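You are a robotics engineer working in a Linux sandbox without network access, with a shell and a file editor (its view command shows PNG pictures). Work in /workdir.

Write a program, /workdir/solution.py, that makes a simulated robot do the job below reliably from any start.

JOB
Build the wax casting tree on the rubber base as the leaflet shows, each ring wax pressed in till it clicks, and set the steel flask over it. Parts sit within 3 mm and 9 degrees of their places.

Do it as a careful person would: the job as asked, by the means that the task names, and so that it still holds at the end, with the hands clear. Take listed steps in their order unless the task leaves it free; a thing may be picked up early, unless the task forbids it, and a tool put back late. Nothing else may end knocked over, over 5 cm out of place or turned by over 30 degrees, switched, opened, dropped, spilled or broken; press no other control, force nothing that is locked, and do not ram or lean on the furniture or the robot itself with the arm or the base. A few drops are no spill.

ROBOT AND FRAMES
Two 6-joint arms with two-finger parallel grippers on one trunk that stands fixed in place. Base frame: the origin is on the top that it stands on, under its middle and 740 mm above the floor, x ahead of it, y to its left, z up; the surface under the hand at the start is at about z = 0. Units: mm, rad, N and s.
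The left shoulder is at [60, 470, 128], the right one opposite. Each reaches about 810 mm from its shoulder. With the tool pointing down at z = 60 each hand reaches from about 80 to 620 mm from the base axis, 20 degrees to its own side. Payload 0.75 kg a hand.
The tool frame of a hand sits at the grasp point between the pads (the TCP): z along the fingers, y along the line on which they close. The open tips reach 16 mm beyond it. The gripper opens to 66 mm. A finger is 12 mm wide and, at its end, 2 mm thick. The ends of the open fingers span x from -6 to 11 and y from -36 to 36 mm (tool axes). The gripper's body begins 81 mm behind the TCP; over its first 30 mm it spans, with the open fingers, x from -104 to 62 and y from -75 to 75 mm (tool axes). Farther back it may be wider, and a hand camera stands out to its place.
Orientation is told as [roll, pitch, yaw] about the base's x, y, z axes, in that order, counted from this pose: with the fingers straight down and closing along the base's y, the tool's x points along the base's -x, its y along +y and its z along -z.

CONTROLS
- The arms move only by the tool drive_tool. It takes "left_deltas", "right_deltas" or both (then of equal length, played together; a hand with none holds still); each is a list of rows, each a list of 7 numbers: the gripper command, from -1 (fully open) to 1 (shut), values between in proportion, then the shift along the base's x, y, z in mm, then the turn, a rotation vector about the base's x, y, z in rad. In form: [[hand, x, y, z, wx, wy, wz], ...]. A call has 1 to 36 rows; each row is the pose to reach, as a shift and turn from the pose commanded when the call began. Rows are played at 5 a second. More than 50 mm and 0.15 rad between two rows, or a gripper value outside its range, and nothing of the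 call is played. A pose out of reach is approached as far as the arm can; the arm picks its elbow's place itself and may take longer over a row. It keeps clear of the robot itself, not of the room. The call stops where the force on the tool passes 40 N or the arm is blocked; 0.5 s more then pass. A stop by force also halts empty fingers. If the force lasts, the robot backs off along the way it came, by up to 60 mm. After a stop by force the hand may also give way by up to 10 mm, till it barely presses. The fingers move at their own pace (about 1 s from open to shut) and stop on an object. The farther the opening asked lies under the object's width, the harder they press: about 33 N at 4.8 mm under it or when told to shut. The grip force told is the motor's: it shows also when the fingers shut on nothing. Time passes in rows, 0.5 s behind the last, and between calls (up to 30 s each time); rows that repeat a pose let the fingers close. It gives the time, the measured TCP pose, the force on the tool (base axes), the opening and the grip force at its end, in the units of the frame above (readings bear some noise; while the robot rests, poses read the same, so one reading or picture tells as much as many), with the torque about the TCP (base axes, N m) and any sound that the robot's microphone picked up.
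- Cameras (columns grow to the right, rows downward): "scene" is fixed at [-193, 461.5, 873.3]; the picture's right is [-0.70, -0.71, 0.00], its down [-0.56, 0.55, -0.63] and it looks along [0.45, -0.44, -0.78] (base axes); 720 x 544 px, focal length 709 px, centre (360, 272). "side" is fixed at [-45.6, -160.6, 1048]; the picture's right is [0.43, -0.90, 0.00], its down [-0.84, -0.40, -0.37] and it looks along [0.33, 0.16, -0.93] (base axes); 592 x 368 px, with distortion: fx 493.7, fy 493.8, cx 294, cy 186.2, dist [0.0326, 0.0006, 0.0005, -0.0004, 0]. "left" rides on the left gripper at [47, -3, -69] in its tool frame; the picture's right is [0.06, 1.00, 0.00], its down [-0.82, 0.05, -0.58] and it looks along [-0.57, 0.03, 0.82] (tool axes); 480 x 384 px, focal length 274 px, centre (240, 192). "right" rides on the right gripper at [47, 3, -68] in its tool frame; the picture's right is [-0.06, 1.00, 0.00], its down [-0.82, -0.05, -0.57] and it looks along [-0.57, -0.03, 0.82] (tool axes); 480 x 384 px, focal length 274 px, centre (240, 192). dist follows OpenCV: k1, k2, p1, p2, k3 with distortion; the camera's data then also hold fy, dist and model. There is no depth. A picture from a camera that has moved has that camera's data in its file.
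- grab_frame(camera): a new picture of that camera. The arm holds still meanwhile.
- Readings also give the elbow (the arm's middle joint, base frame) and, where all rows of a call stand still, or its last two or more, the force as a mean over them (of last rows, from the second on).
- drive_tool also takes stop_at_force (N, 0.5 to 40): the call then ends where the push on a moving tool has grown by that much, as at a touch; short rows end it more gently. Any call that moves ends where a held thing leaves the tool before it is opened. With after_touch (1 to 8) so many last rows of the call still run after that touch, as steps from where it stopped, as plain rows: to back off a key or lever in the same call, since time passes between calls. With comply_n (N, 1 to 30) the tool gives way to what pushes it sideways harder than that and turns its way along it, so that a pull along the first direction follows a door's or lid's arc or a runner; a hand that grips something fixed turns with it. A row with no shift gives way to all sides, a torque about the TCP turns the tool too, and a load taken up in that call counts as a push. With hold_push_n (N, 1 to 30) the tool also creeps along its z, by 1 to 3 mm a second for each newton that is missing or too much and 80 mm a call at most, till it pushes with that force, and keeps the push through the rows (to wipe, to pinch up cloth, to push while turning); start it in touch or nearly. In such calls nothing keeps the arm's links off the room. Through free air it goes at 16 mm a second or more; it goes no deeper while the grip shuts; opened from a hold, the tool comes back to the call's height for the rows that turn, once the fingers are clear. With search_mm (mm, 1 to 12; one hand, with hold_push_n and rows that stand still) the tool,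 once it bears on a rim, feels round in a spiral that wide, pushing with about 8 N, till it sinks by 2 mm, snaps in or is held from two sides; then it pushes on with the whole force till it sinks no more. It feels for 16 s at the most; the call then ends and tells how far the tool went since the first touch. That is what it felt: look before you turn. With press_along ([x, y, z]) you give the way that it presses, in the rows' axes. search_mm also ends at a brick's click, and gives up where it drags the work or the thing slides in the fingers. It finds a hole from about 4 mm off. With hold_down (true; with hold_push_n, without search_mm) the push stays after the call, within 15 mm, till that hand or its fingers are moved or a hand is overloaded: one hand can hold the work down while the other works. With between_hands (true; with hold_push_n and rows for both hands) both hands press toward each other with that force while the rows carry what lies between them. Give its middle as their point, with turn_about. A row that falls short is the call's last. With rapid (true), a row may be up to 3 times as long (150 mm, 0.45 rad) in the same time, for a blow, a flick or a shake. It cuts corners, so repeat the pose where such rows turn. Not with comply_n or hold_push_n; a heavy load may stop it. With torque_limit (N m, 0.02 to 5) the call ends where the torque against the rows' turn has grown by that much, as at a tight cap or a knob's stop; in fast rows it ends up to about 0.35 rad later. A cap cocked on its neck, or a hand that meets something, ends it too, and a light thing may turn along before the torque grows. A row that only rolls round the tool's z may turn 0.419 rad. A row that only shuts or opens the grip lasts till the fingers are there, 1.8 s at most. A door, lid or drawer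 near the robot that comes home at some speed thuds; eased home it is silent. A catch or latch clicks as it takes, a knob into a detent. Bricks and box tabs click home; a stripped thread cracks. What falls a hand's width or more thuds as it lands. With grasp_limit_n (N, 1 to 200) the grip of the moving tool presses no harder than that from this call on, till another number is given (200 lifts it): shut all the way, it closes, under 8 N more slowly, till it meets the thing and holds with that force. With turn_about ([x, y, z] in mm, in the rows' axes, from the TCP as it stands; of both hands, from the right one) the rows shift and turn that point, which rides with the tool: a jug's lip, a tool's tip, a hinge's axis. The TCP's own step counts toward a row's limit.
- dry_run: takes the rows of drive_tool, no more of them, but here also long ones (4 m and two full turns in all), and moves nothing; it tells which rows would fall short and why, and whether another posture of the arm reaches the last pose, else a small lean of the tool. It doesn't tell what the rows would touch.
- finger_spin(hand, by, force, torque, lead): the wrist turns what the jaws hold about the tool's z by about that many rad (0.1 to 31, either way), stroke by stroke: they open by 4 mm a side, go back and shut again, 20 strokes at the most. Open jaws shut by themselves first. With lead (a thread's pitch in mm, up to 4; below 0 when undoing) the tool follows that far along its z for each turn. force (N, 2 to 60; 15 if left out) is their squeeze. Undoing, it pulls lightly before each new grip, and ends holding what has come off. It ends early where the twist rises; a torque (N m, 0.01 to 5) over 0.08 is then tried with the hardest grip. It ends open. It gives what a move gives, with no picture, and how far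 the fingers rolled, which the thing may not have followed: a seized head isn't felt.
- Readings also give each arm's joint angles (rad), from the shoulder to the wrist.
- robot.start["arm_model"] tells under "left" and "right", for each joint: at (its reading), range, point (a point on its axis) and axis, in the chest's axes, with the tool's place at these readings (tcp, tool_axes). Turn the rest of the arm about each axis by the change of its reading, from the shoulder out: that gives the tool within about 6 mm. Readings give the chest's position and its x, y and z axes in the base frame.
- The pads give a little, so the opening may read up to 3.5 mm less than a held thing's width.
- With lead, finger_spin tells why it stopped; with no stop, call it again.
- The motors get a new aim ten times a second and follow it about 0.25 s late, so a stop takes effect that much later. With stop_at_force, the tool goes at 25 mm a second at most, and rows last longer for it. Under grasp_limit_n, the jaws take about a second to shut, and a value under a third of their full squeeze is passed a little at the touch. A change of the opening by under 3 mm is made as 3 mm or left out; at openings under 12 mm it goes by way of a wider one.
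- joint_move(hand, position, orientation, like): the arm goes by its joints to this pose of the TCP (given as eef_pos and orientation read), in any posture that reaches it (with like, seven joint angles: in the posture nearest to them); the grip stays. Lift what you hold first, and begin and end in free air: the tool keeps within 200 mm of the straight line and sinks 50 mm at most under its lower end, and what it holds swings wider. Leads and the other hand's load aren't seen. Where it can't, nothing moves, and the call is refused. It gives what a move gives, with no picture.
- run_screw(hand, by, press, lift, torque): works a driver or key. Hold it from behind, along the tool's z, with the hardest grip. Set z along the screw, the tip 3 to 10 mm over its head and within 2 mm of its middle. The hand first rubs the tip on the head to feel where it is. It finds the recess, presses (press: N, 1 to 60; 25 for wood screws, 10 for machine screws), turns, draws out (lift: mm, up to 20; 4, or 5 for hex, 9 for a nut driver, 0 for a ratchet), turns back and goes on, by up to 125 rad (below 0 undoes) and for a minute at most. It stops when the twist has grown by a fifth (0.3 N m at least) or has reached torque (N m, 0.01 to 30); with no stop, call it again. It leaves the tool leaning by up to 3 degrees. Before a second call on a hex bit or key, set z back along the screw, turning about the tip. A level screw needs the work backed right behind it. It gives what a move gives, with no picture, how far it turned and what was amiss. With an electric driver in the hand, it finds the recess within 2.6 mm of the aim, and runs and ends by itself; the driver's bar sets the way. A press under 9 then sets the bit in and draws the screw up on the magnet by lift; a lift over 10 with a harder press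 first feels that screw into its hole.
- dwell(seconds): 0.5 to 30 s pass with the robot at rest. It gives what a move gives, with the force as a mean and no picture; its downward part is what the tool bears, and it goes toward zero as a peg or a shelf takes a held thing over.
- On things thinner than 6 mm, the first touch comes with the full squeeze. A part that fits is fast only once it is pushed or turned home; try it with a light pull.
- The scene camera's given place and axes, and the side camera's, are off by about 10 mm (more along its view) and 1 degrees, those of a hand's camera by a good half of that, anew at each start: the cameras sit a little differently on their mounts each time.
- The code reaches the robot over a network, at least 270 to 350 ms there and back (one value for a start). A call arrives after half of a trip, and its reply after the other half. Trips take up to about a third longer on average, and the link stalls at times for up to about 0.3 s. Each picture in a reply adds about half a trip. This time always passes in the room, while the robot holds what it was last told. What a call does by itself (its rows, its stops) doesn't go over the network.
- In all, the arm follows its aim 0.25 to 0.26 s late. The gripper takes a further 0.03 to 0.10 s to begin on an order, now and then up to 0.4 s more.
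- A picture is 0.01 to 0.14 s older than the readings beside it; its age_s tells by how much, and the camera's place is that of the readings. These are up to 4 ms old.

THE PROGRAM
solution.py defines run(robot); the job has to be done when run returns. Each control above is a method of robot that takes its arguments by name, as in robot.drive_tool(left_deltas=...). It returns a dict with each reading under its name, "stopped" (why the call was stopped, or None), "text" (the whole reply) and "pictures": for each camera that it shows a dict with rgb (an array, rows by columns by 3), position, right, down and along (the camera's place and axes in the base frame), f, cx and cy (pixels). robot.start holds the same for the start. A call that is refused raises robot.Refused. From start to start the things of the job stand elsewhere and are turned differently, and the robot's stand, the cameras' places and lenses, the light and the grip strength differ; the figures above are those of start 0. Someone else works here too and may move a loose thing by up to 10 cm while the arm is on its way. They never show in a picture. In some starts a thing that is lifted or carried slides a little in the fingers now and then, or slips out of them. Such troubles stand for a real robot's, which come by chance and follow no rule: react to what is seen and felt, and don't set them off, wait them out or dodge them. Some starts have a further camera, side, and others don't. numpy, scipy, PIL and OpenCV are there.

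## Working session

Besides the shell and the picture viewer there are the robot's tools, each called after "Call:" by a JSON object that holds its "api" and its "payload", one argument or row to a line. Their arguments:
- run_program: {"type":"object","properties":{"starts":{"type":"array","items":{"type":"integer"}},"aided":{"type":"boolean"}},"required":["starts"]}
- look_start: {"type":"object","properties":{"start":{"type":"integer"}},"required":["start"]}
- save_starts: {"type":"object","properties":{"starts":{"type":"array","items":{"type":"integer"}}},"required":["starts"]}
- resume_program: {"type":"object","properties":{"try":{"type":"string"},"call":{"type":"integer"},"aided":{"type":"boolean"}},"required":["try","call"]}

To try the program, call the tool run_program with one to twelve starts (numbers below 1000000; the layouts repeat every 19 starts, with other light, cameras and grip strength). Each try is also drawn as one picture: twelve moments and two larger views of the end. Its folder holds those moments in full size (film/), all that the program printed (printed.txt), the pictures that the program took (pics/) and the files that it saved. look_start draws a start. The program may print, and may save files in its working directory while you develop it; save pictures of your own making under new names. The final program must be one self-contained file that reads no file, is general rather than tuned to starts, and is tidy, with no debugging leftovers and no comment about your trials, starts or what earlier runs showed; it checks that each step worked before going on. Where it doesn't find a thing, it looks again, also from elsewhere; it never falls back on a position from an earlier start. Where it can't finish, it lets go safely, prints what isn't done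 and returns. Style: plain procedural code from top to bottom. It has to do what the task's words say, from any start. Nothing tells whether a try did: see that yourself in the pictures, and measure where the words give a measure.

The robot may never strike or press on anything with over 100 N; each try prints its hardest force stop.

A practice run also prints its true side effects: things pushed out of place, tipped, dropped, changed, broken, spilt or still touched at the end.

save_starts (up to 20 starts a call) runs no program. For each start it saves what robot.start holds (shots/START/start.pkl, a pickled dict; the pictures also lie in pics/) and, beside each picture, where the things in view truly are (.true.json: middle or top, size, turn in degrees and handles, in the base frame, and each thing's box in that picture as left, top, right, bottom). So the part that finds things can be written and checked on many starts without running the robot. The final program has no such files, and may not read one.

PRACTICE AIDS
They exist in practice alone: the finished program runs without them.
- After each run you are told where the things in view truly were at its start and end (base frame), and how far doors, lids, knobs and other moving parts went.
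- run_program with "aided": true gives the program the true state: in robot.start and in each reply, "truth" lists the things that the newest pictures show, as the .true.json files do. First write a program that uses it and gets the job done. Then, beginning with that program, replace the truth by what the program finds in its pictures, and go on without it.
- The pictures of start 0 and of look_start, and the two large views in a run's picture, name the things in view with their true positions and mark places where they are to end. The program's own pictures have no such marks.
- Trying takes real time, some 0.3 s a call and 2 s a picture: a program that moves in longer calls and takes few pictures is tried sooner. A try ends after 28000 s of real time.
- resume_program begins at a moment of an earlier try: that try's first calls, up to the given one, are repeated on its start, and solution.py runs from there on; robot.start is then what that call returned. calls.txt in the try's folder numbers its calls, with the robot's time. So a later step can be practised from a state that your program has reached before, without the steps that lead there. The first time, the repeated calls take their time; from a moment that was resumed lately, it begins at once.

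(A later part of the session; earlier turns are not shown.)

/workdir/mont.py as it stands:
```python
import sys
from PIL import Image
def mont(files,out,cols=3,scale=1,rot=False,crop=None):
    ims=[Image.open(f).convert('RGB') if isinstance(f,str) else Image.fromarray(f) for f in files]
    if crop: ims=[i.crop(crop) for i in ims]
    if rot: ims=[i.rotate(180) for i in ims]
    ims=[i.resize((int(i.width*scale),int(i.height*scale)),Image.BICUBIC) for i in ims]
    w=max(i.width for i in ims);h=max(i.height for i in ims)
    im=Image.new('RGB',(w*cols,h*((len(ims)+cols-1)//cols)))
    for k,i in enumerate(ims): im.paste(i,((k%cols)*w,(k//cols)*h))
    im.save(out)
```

View /workdir/pics/m.png

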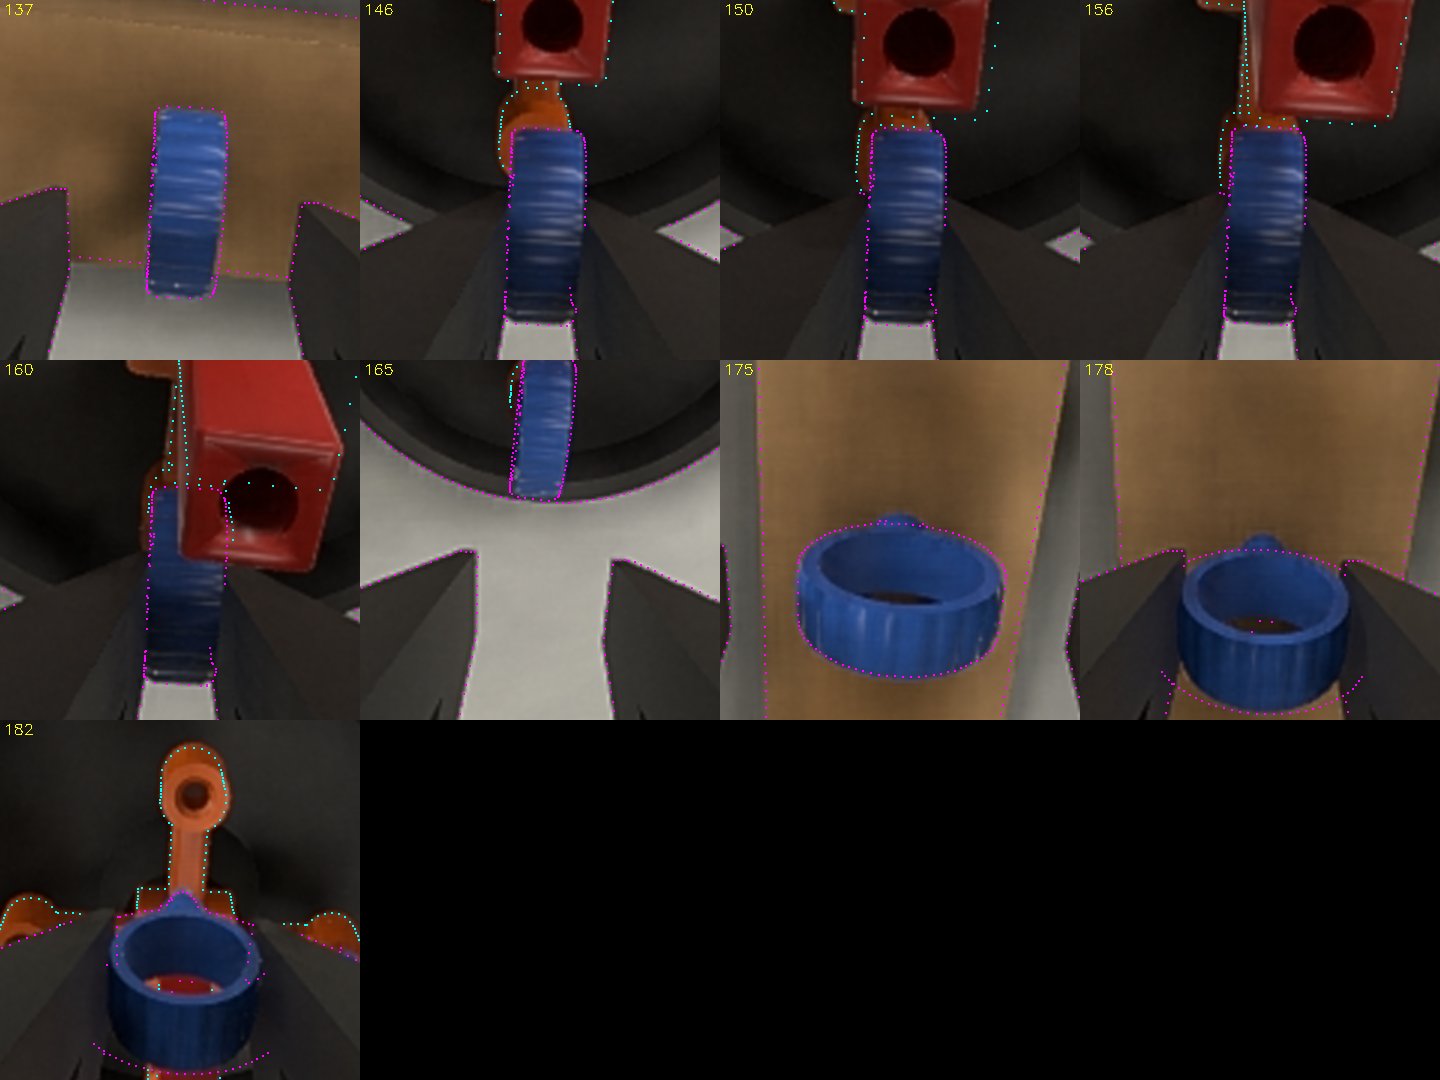

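```bash
cd /workdir && wc -l src/*.py && cat build.py ed.py show.py dv.py
```

```text
   50 src/dev.py
   20 src/e1.py
  219 src/p1.py
  240 src/p2.py
  150 src/p3.py
  235 src/p4.py
  101 src/p5.py
   96 src/p6.py
   80 src/p7.py
   12 src/surv.py
 1203 total
import sys,glob
s=''.join(open(f).read() for f in sorted(glob.glob('/workdir/src/p*.py'))).rstrip()+'\n'
open('/workdir/sol.py','w').write(s)
for extra in sys.argv[1:]: s+='\n\n'+open(f'/workdir/src/{extra}.py').read()
open('/workdir/solution.py','w').write(s)
def sub(f,a,b):
    f=f if '/' in f or '.' in f else f'/workdir/src/{f}.py'
    s=open(f).read(); assert s.count(a)==1,(f,a,s.count(a)); open(f,'w').write(s.replace(a,b))
def redef(f,name,text):
    import re
    f=f'/workdir/src/{f}.py'; s=open(f).read()
    m=re.search(r'^def '+name+r'\(.*?(?=^\S|\Z)(?<=\n\n\n)',s,re.S|re.M) or re.search(r'^def '+name+r'\(.*\Z',s,re.S|re.M)
    assert m,name
    open(f,'w').write(s[:m.start()]+(text.strip('\n')+'\n\n\n' if text.strip() else '')+s[m.end():])
# show.py folder n[,n..] [scale] [crop radius] [cols] ; crop centred on the held thing / fingertips ; add 'r' to n for raw
from dv import *
f=sys.argv[1];f=[d.split('/')[-1] for d in sorted(glob.glob(f'/workdir/runs/*{f}*'))][-1]
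sc=float(sys.argv[3]) if len(sys.argv)>3 else 1;r=int(sys.argv[4]) if len(sys.argv)>4 else 0;ims=[]
for n in sys.argv[2].split(','):
    pic=load_pic(f,int(n.rstrip('r')))
    ims.append(overlay(pic,[] if 'r' in n else None,sc,(apply(pic.hand,[0,0,15]),r) if r else None))
mont(ims,'/workdir/pics/m.png',int(sys.argv[5]) if len(sys.argv)>5 else max(1,min(len(ims),1500//ims[0].shape[1])))
exec(open('/workdir/sol.py').read()+open('/workdir/src/dev.py').read())
from mont import mont
import glob,sys,time
def picnums(folder): return sorted(int(f.split('/')[-1][:-4]) for f in glob.glob(f'/workdir/runs/{folder}/v/*.pkl'))
def overlay(pic,things=None,scale=1,crop=None):
    im=cv2.resize(pic.rgb,None,fx=scale,fy=scale,interpolation=cv2.INTER_CUBIC)
    items=[(t.shape,place(t),t.colour) for t in (things if things is not None else world.things)]+fingers(pic)
    lab=render(pic,items)
    for k in range(len(items)):
        P,n,l=outline(pic,items,k,lab)
        if len(P):
            for u in ((project(pic,P)+.5)*scale-.5).round().astype(int): im[u[1]:u[1]+1+(scale>2),u[0]:u[0]+1+(scale>2)]=(255,0,255) if items[k][2] not in('purple','red','orange') else (0,255,255)
    if crop is not None:
        c,r=crop;u=project(pic,np.array(c,float)) if len(c)==3 else np.array(c)
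        x,y=(np.clip(u,r,[480-r,384-r])*scale).astype(int);r=int(r*scale);im=im[y-r:y+r,x-r:x+r].copy()
    cv2.putText(im,str(getattr(pic,'n','')),(3,14),0,.5,(255,255,0),1)
    return im
import pickle; unstrip=_unstrip
```

```bash
cd /workdir && cat src/p1*.py src/p2*.py
```

```text
"""Builds the wax casting tree on the rubber base and sets the flask over it.

Each part has a 3D model whose outline is fitted to the hand cameras' pictures.
A survey of the table finds the parts and calibrates both arms. Then the parts
are fetched in the leaflet's order, lined up by sight, seated and checked.
Units are mm, rad and N. Poses are 4 x 4 matrices in the base frame. A hand's
frame has the tool's axes and its origin midway between the fingertips.
"""
from types import SimpleNamespace as Record

import cv2
import numpy as np
from scipy.spatial import cKDTree
from scipy.spatial.transform import Rotation

PI = np.pi
UP = np.array([0., 0., 1.])
world = Record(robot=None, arms=[], things=[], base=None)


class Trouble(Exception):
    """A step did not work as planned."""


# ---------------------------------------------------------------- poses

def pose(R=np.eye(3), p=(0, 0, 0)):
    T = np.eye(4)
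    T[:3, :3], T[:3, 3] = R, p
    return T


def turn(x=0., y=0., z=0.):
    return pose(cv2.Rodrigues(np.array([x, y, z], float))[0])


def shift(x=0., y=0., z=0.):
    return pose(p=(x, y, z))


def inv(T):
    return pose(T[:3, :3].T, -T[:3, 3] @ T[:3, :3])


def apply(T, points):
    return np.asarray(points) @ T[:3, :3].T + T[:3, 3]


def nudge(T, d):
    """T shifted by d[:3] and turned about its own origin by d[3:6]."""
    return pose(turn(*d[3:6])[:3, :3] @ T[:3, :3], T[:3, 3] + d[:3])


def diff(A, B):
    """The nudge that takes B to A."""
    return np.r_[A[:3, 3] - B[:3, 3], Rotation.from_matrix(A[:3, :3] @ B[:3, :3].T).as_rotvec()]


def norm(v):
    return np.linalg.norm(v, axis=-1)


def apart(A, B):
    return norm(A[:2, 3] - B[:2, 3])


def yaw_of(T):
    return np.arctan2(T[1, 0], T[0, 0])


def on_table(x, y, yaw=0.):
    return shift(x, y) @ turn(z=yaw)


def trust(sigmas, frame=np.eye(4), T=None):
    """Information matrix of a pose T that may shift along and turn about the frame's axes by so much."""
    A = np.kron(np.eye(2), frame[:3, :3].T)
    if T is not None:
        A[:3, 3:] = np.cross(frame[:3, 3] - T[:3, 3], frame[:3, :3].T)
    return A.T @ np.diag(np.asarray(sigmas, float) ** -2) @ A


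# ---------------------------------------------------------------- shapes

def subdivide(rows, step):
    out = []
    for a, b in zip(rows, rows[1:]):
        n = max(1, int(np.ceil(norm(b - a).max() / step)))
        out += [a + (b - a) * k / n for k in range(n)]
    return np.array(out + [rows[-1]])


def loft(loops, step=7):
    """Outward-facing quads that join a series of closed loops."""
    G = np.asarray(loops, float)
    G = subdivide(subdivide(np.concatenate([G, G[:, :1]], 1), step).swapaxes(0, 1), step)
    Q = np.stack([G[:-1, :-1], G[1:, :-1], G[1:, 1:], G[:-1, 1:]], 2).reshape(-1, 4, 3)
    volume = (np.cross(Q[:, 2] - Q[:, 0], Q[:, 3] - Q[:, 1]) * Q.mean(1)).sum()
    return Q if volume > 0 else Q[:, ::-1]


def lathe(profile, sides=24):
    """A profile of (radius, z) spun about z; four sides give a square bar."""
    a = (np.arange(sides) + .5) * 2 * PI / sides
    k = 2 ** .5 if sides == 4 else 1 + (PI / sides) ** 2 / 5
    return loft([np.c_[r * k * np.cos(a), r * k * np.sin(a), np.full(sides, z)] for r, z in profile])


def stack(sections, step=7):
    """A solid through rectangles given as (x0, x1, y0, y1, z)."""
    L = [np.array([[a, c, z], [b, c, z], [b, d, z], [a, d, z]], float) for a, b, c, d, z in sections]
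    return loft([L[0] * 0 + L[0].mean(0)] + L + [L[-1] * 0 + L[-1].mean(0)], step)


def box(x0, x1, y0, y1, z0, z1):
    return stack([(x0, x1, y0, y1, z0), (x0, x1, y0, y1, z1)])


def tube(r0, r1, z0, z1, bevel=0.):
    b = max(bevel, .01)
    return [(r0, z0), (r1 - b, z0), (r1, z0 + b), (r1, z1 - b), (r1 - b, z1), (r0, z1), (r0, z0)]


def mesh(*solids):
    """Faces of the solids, and points along their convex edges with both faces' normals."""
    normals, edges = [], []
    for Q in solids:
        N = np.cross(Q[:, 2] - Q[:, 0], Q[:, 3] - Q[:, 1])
        N /= norm(N)[:, None]
        normals.append(N)
        A, B = Q.reshape(-1, 3), np.roll(Q, -1, 1).reshape(-1, 3)
        real = norm(B - A) > 1e-6
        A, B, N = A[real], B[real], np.repeat(N, 4, 0)[real]
        i, j = cKDTree(A + B).query_pairs(1e-5, output_type='ndarray').T
        convex = (np.cross(N[i], N[j]) * (B - A)[i]).sum(1) > .01 * norm(B - A)[i]
        for a, b, n1, n2 in zip(A[i[convex]], B[i[convex]], N[i[convex]], N[j[convex]]):
            n = int(np.ceil(norm(b - a) / 1.5))
            edges += [(a + (b - a) * (k + .5) / n, (b - a) / n, n1, n2) for k in range(n)]
    quads = np.concatenate(solids)
    corners = quads.reshape(-1, 3)
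    cloud = corners[np.unique((corners / 2.5).round(), axis=0, return_index=True)[1]]
    low, high = corners.min(0), corners.max(0)
    return Record(quads=quads, normals=np.concatenate(normals), centres=quads.mean(1), edges=np.array(edges),
                  cloud=cloud, middle=(low + high) / 2, radius=norm(corners - (low + high) / 2).max())


def ring_mesh(inner, outer, *head):
    """A ring in the xz plane about its origin, with its stem along -z."""
    band = apply(turn(x=PI / 2), lathe(tube(inner, outer, -3.85, 3.85, .65), 40))
    stem = lathe([(0, -STEM_TIP), (1.5, -STEM_TIP), (2, 2.5 - STEM_TIP), (2, -COLLAR), (3.6, -COLLAR),
                  (3.6, -11.7), (2.6, -11.7), (2.6, -10.2), (0, -10.2)], 16)
    return mesh(band, stem, *head)


def runner_mesh():
    branch = [box(7.5, 23.3, -2.9, 2.9, .8, 5.95),
              lathe([(0, 0), (5.12, 0), (5.12, 11.95), (0, 11.95)]) + [BRANCH, 0, 0]]
    return mesh(lathe(tube(4.3, 8.27, 0, 11.95, .55), 4),
                *[apply(quarter, solid) for solid in branch for quarter in QUARTERS])


QUARTERS = [turn(z=k * PI / 2) for k in range(4)]
BRANCH = 27.5      # from a runner's middle to its sockets
COLLAR = 14.0      # from a ring's middle to the collar that seats on a socket
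STEM_TIP = 21.0    # from a ring's middle to the end of its stem
FINGER = [(-4.9, 4.9, 0, 1.9, 0), (-28.6, 17.8, 6.6, 30.6, -65), (-32, 25, 7.8, 31, -77), (-32, 25, 9, 31, -96)]
SHAPES = dict(
    base=mesh(lathe([(0, 0), (52.4, 0), (52.4, 15.8), (51.7, 16.5), (48, 16.5), (47, 5), (14, 5), (10, 22),
                     (0, 22)], 64)),
    rod=mesh(box(-4, 4, -4, 4, 0, 76)),
    runner=runner_mesh(),
    spacer=mesh(lathe(tube(6, 8.9, 0, 34, .2), 32)),
    blue=ring_mesh(8.4, 10.8),
    green=ring_mesh(8.6, 10.6, box(-6.5, 6.5, -4.9, 4.9, 8.7, 12)),
    purple=ring_mesh(8.6, 10.6, lathe([(0, 8.3), (4.6, 8.3), (7, 10.5), (7, 13), (4.7, 14.8), (0, 14.8)])),
    flask=mesh(lathe(tube(43.5, 45, 0, 120), 64)),
    rack=mesh(box(-15.7, 15.7, -110, 110, 0, 16.3)),
    block=mesh(box(-19.7, 19.7, -24.7, 24.7, 0, 23.7)),
    leaflet=mesh(stack([(0, 193, -210, 210, 0), (134, 136, -210, 210, 265)], 14)),
    post=mesh(lathe([(0, 0), (52, 0), (52, 45), (40, 75), (28, 110), (28, 400), (0, 400)])),
    pedestal=mesh(lathe([(0, 0), (108, 0), (108, 12), (70, 14), (65, 130), (0, 130)])),
    finger=mesh(stack(FINGER)),
    thumb=mesh(stack([(a, b, -d, -c, z) for a, b, c, d, z in FINGER])))

# The ways that each kind of thing rests: its pose over a spot of the table,
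# and the turn about the vertical after which it looks the same (0: any turn).
RESTS = dict(
    base=dict(upright=(shift(), 0)),
    rod=dict(racked=(shift(z=4), PI / 2), lying=(shift(0, 38, 4) @ turn(x=PI / 2), PI)),
    runner=dict(upright=(shift(), PI / 2), inverted=(shift(z=12) @ turn(x=PI), PI / 2)),
    spacer=dict(upright=(shift(), 0), lying=(shift(0, 17, 9) @ turn(x=PI / 2), PI)),
    blue=dict(racked=(shift(z=16 + COLLAR), PI), lying=(shift(z=4) @ turn(x=PI / 2), 2 * PI)),
    green=dict(lying=(shift(z=4.5) @ turn(x=1.52), 2 * PI)),
    purple=dict(lying=(shift(z=5.4) @ turn(x=1.43), 2 * PI)))
KINDS = dict(black=['base'], red=['rod', 'spacer'], orange=['runner'], yellow=['runner'],
             blue=['blue'], green=['green'], purple=['purple'])


def new_thing(kind, colour, T, rest=None):
    """A thing's pose T counts from its owner: the table (None), the base or an arm."""
    return Record(kind=kind, colour=colour, shape=SHAPES[kind], T=T, rest=rest, owner=None)


def place(thing):
    return thing.T if thing.owner is None else thing.owner.T @ thing.T


def put(thing, T, owner):
    thing.T, thing.owner = (T if owner is None else inv(owner.T) @ T), owner


def all_but(*things):
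    return [t for t in world.things if not any(t is u for u in things)]


def tree():
    return [world.base] + [t for t in world.things if t.owner is world.base]


# ---------------------------------------------------------------- pictures

HUES = dict(red=(-20, 10), orange=(10, 24), wood=(24, 39), yellow=(39, 60), green=(110, 165),
            blue=(205, 245), purple=(255, 305))


def colour_cast(rgb):
    pixels = rgb[::4, ::4].reshape(-1, 3).astype(float)
    grey = pixels[(pixels.min(1) > 60) & (np.ptp(pixels, axis=1) < .3 * pixels.max(1))]
    return np.median(grey / grey.mean(1, keepdims=True), 0) if len(grey) else np.ones(3)


def develop(pic):
    """Adds brightness, colour and a soft mask for each colour of thing to a picture."""
    image = (pic.rgb / pic.arm.cast).astype(np.float32)
    ycc = cv2.cvtColor(image, cv2.COLOR_RGB2YCrCb)
    pic.luma, pic.chroma = ycc[..., 0].copy(), ycc[..., 1:].copy()
    hue, sat, value = cv2.split(cv2.cvtColor(cv2.GaussianBlur(image, (0, 0), .7), cv2.COLOR_RGB2HSV))
    hue = (hue + 30) % 360 - 30
    vivid = np.clip((sat * value - 4) / (value * .11 + 4) - .5, 0, 1)
    pic.masks = {name: vivid * ((hue > a) & (hue <= b)) for name, (a, b) in HUES.items()}
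    pic.masks['black'] = (1 - vivid) * np.clip((88 - pic.luma) / 16, 0, 1)
    return pic


def project(pic, points):
    P = (points - pic.T[:3, 3]) @ pic.T[:3, :3]
    return P[..., :2] / np.maximum(P[..., 2:], 1) * pic.f + pic.centre


def ray(pic, pixel):
    return pic.T[:3, :3] @ np.r_[(pixel - pic.centre) / pic.f, 1]


def ground(pic, pixel, z):
    """The point at height z that a pixel shows."""
    way = ray(pic, pixel)
    return pic.T[:3, 3] + way * (z - pic.T[2, 3]) / min(way[2], -.05)


def in_view(pic, pixels, border=4):
    return ((pixels > border) & (pixels < np.array(pic.rgb.shape[1::-1]) - 1 - border)).all(-1)


def sample(image, pixels, mode=cv2.INTER_LINEAR):
    return cv2.remap(image, pixels.astype(np.float32), None, mode, borderMode=cv2.BORDER_REPLICATE)


def fingers(pic):
    return [(SHAPES['finger'], pic.hand @ shift(y=pic.opening / 2), 'black'),
            (SHAPES['thumb'], pic.hand @ shift(y=-pic.opening / 2), 'black')]


def render(pic, items):
    """A picture of the (shape, pose, colour) items in which a pixel holds its item's number."""
    labels = np.zeros(pic.rgb.shape[:2], np.uint8)
    faces, numbers = [], []
    for k, (shape, T, _) in enumerate(items):
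        eye = apply(inv(T), pic.T[:3, 3])
        quads = apply(T, shape.quads[(shape.normals * (shape.centres - eye)).sum(1) < 0])
        faces.append(quads[((quads - pic.T[:3, 3]) @ pic.T[:3, 2]).min(1) > 4])
        numbers += [k + 1] * len(faces[-1])
    faces = np.concatenate(faces)
    corners = (project(pic, faces) * 16).round().astype(np.int32)
    for k in np.argsort(-norm(faces.mean(1) - pic.T[:3, 3])):
        cv2.fillConvexPoly(labels, corners[k], numbers[k], 8, 4)
    return labels


def neighbours(pic, group):
    """The fingers, and the other things that may overlap the group in the picture."""
    def cone(thing):
        way = apply(place(thing), thing.shape.middle) - pic.T[:3, 3]
        return way / norm(way), np.arcsin(min(1, thing.shape.radius / norm(way)))
    cones = [cone(t) for t in group]
    items = fingers(pic)
    for thing in all_but(*group):
        way, width = cone(thing)
        if thing.colour and any(way @ w > np.cos(width + a) for w, a in cones):
            items.append((thing.shape, place(thing), thing.colour))
    return items


def outline(pic, items, k, labels):
    """Points of item k's visible outline, with outward normals and lengths in the picture."""
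    shape, T, colour = items[k]
    point, along, n1, n2 = shape.edges.swapaxes(0, 1)
    view = point - apply(inv(T), pic.T[:3, 3])
    side = (n1 * view).sum(1)
    rim = (point[:, 2] > 119.995) & (norm(point[:, :2]) > 44.5) & (colour == 'steel')
    keep = (side * (n2 * view).sum(1) < 0) | rim
    keep[keep] = in_view(pic, project(pic, apply(T, point[keep])))
    points = apply(T, point[keep])
    if not keep.any():
        return points, np.zeros((0, 2)), np.zeros(0)
    pixels = project(pic, points)
    step = project(pic, apply(T, (point + along)[keep])) - pixels
    length = norm(step) + 1e-9
    normal = step[:, ::-1] * [1, -1] * (np.sign(side[keep]) / length)[:, None]
    seen = sample(labels, pixels[:, None] + normal[:, None] * np.array([[-.7], [2], [3.5]]), cv2.INTER_NEAREST)
    alike = np.array([False] + [c == colour for _, _, c in items])
    good = (seen[:, 0] == k + 1) & (rim[keep] | ~alike[seen[:, 1:]].any(1))
    return points[good], normal[good], np.minimum(length[good], 6)


def find_edges(pic, colour, pixels, normal, reach):
    """Where along each normal this colour ends, and whether such an edge shows."""
    s = np.arange(-reach - 3, reach + 3.1, .5)
    lines = pixels[:, None] + normal[:, None] * s[:, None]
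    luma = sample(pic.luma, lines)
    slope = luma[:, 8:-4] - luma[:, 4:-8]
    if colour == 'steel':
        slope, weight = abs(slope), .5
    elif colour == 'black':
        weight = .3 * sample(pic.masks[colour], lines)[:, 2:-10]
    else:
        mask = sample(pic.masks[colour], lines)
        chroma = sample(pic.chroma, lines) * (100 / (cv2.GaussianBlur(luma, (0, 1), 2.2) + 15))[..., None] ** .3
        slope = np.hypot(norm(chroma[:, 8:-4] - chroma[:, 4:-8]), .3 * slope)
        weight = np.maximum(mask[:, 2:-10], mask[:, 4:-8]) * (1 - .9 * mask[:, 11:-1])
    s = s[7:-7]
    a, b, c = slope[:, :-2], slope[:, 1:-1], slope[:, 2:]
    merit = (slope * weight)[:, 1:-1] * np.exp(-.5 * (s / reach) ** 2) * ((b >= a) & (b > c))
    best = np.arange(len(pixels)), merit.argmax(1)
    offset = s[best[1]] + np.clip(.25 * (a - c)[best] / np.minimum((a - 2 * b + c)[best], -1e-6), -.5, .5)
    return pixels + normal * offset[:, None], merit[best] > 1.5


def slide_onto(pic, items, count, reach):
    """The picture shift that lays the first items best on their colours."""
    labels = render(pic, items)
    x, y, w, h = cv2.boundingRect(((labels > 0) & (labels <= count)).astype(np.uint8))
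    if w == 0:
        return np.zeros(2)
    clear = render(pic, fingers(pic)) == 0
    grid = np.arange(-reach, reach + 1)
    merit = -.02 * (grid[:, None] ** 2 + grid ** 2)
    for colour in {c for _, _, c in items[:count]} - {'steel'}:
        own = np.isin(labels[y:y + h, x:x + w], [k + 1 for k in range(count) if items[k][2] == colour])
        mask = np.pad((pic.masks[colour] - .4) * clear, reach)[y:y + h + 2 * reach, x:x + w + 2 * reach]
        merit = merit + cv2.matchTemplate(mask, own.astype(np.float32), cv2.TM_CCORR)
    return np.array(cv2.minMaxLoc(merit)[3], float) - reach


def fit(pic, group, prior, slide=0, reaches=(6, 4, 2), anchor=None):
    """Fits things that move as one to a picture, giving a new pose of the first of them.

    prior tells how well the anchor (by default the present pose) is known.
    The score is the share of the visible outline that lies on edges.
    """
    T = place(group[0])
    anchor = T if anchor is None else anchor
    members = [(t.shape, inv(T) @ place(t), t.colour) for t in group]
    others = neighbours(pic, group)
    result = Record(T=T, score=0., length=0., info=np.zeros((6, 6)))
    if slide:
        middle = apply(T, group[0].shape.middle)
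        pixel = project(pic, middle)
        moved = slide_onto(pic, [(s, T @ G, c) for s, G, c in members] + others, len(group), slide)
        J = (project(pic, middle + np.eye(3)) - pixel).T
        T = shift(*np.linalg.solve(J.T @ J + prior[:3, :3] * .01, J.T @ moved)) @ T
    for reach in reaches:
        items = [(s, T @ G, c) for s, G, c in members] + others
        labels = render(pic, items)
        rows = []
        for k, thing in enumerate(group):
            points, normal, length = outline(pic, items, k, labels)
            if len(points):
                rows.append((apply(inv(T), points), normal, length,
                             *find_edges(pic, thing.colour, project(pic, points), normal, reach)))
        if not rows:
            return result
        local, normal, length, edge, found = (np.concatenate(column) for column in zip(*rows))
        for _ in range(4):
            points = apply(T, local)
            P = apply(inv(pic.T), points)
            miss = ((edge - project(pic, points)) * normal).sum(1)
            slope = (np.c_[normal, -(normal * P[:, :2]).sum(1) / P[:, 2]] * pic.f / P[:, 2:]) @ pic.T[:3, :3].T
            J = np.c_[slope, np.cross(points - T[:3, 3], slope)]
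            weight = found * length / 8 / (1 + (miss / (.3 + reach / 3)) ** 2) ** 2
            info = J.T @ (J * weight[:, None])
            T = nudge(T, np.linalg.solve(info + prior, J.T @ (weight * miss) - prior @ diff(T, anchor)))
        result = Record(T=T, score=length @ (found & (abs(miss) < 1.2)) / length.sum(), length=length.sum(), info=info)
    return result


def recognise(pic, colour, blob, slack):
    """The resting thing that best explains a blob of colour, or None."""
    pixel = np.argwhere(blob).mean(0)[::-1]
    guesses = []
    for kind in KINDS[colour]:
        for rest, (lie, period) in RESTS[kind].items():
            shape, tried = SHAPES[kind], []
            for yaw in np.arange(0, period, PI / 10) if period else [0]:
                T = turn(z=yaw) @ lie
                middle = apply(T, shape.middle)
                T = shift(*(ground(pic, pixel, middle[2]) - middle)) @ T
                holders = [(t.shape, t.T, t.colour) for t in world.things
                           if rest == 'racked' and t.colour == 'wood' and apart(t.T, T) < t.shape.radius]
                drawn = cv2.findNonZero((render(pic, [(shape, T, colour)] + holders) == 1).astype(np.uint8))
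                if drawn is None or not .3 < blob.sum() / len(drawn) < 2.5:
                    continue
                centre = drawn[:, 0].mean(0)
                moved = np.clip((drawn[:, 0] + pixel - centre).round().astype(int), 0, np.array(blob.shape[::-1]) - 1)
                common = blob[moved[:, 1], moved[:, 0]].sum()
                T = shift(*(ground(pic, pixel, middle[2]) - ground(pic, centre, middle[2]))) @ T
                tried.append((common / (len(drawn) + blob.sum() - common), new_thing(kind, colour, T, rest)))
            guesses += sorted(tried, key=lambda g: -g[0])[:3 if period > PI else 1]
    best = None
    for overlap, thing in guesses:
        if overlap > max(.4, max(g[0] for g in guesses) - .2):
            thing.fit = fit(pic, [thing], trust([10, 10, slack, slack / 250, slack / 250, .3]), reaches=(6, 4, 3, 2))
            thing.T = thing.fit.T
            drawn = render(pic, [(thing.shape, thing.T, colour)] + neighbours(pic, [thing])) == 1
            thing.merit = (thing.fit.score + (drawn & blob).sum() / (drawn | blob).sum()) / 2
            if thing.merit > (best.merit if best else .62):
                best = thing
    return best


def detect(pic, colour, slack=2.):
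    """The things of a colour that rest in full view, apart from the known ones."""
    known = [(t.shape, place(t), t.colour) for t in world.things if t.colour == colour or t.kind == 'leaflet']
    labels = render(pic, fingers(pic) + known)
    hidden = cv2.dilate(np.isin(labels, (1, 2)).astype(np.uint8), np.ones((5, 5))) > 0
    hidden[[0, -1]] = hidden[:, [0, -1]] = True
    taken = cv2.dilate((labels > 2).astype(np.uint8), np.ones((7, 7))) > 0
    mask = (pic.masks[colour] > .5).astype(np.uint8)
    mask = cv2.morphologyEx(mask, cv2.MORPH_OPEN if colour == 'black' else cv2.MORPH_CLOSE, np.ones((3, 3)))
    count, blobs, stats, centres = cv2.connectedComponentsWithStats(mask)
    found = []
    for k in range(1, count):
        x, y, _ = ground(pic, centres[k], 5)
        if stats[k, 4] > 40 and -120 < x < 680 and abs(y) < 600 and norm([x, y, 0] - pic.T[:3, 3]) < 560:
            blob = blobs == k
            if hidden[blob].sum() < .3 * stats[k, 4] ** .5 and taken[blob].mean() < .5:
                found.append(recognise(pic, colour, blob, slack))
    return [thing for thing in found if thing]
```

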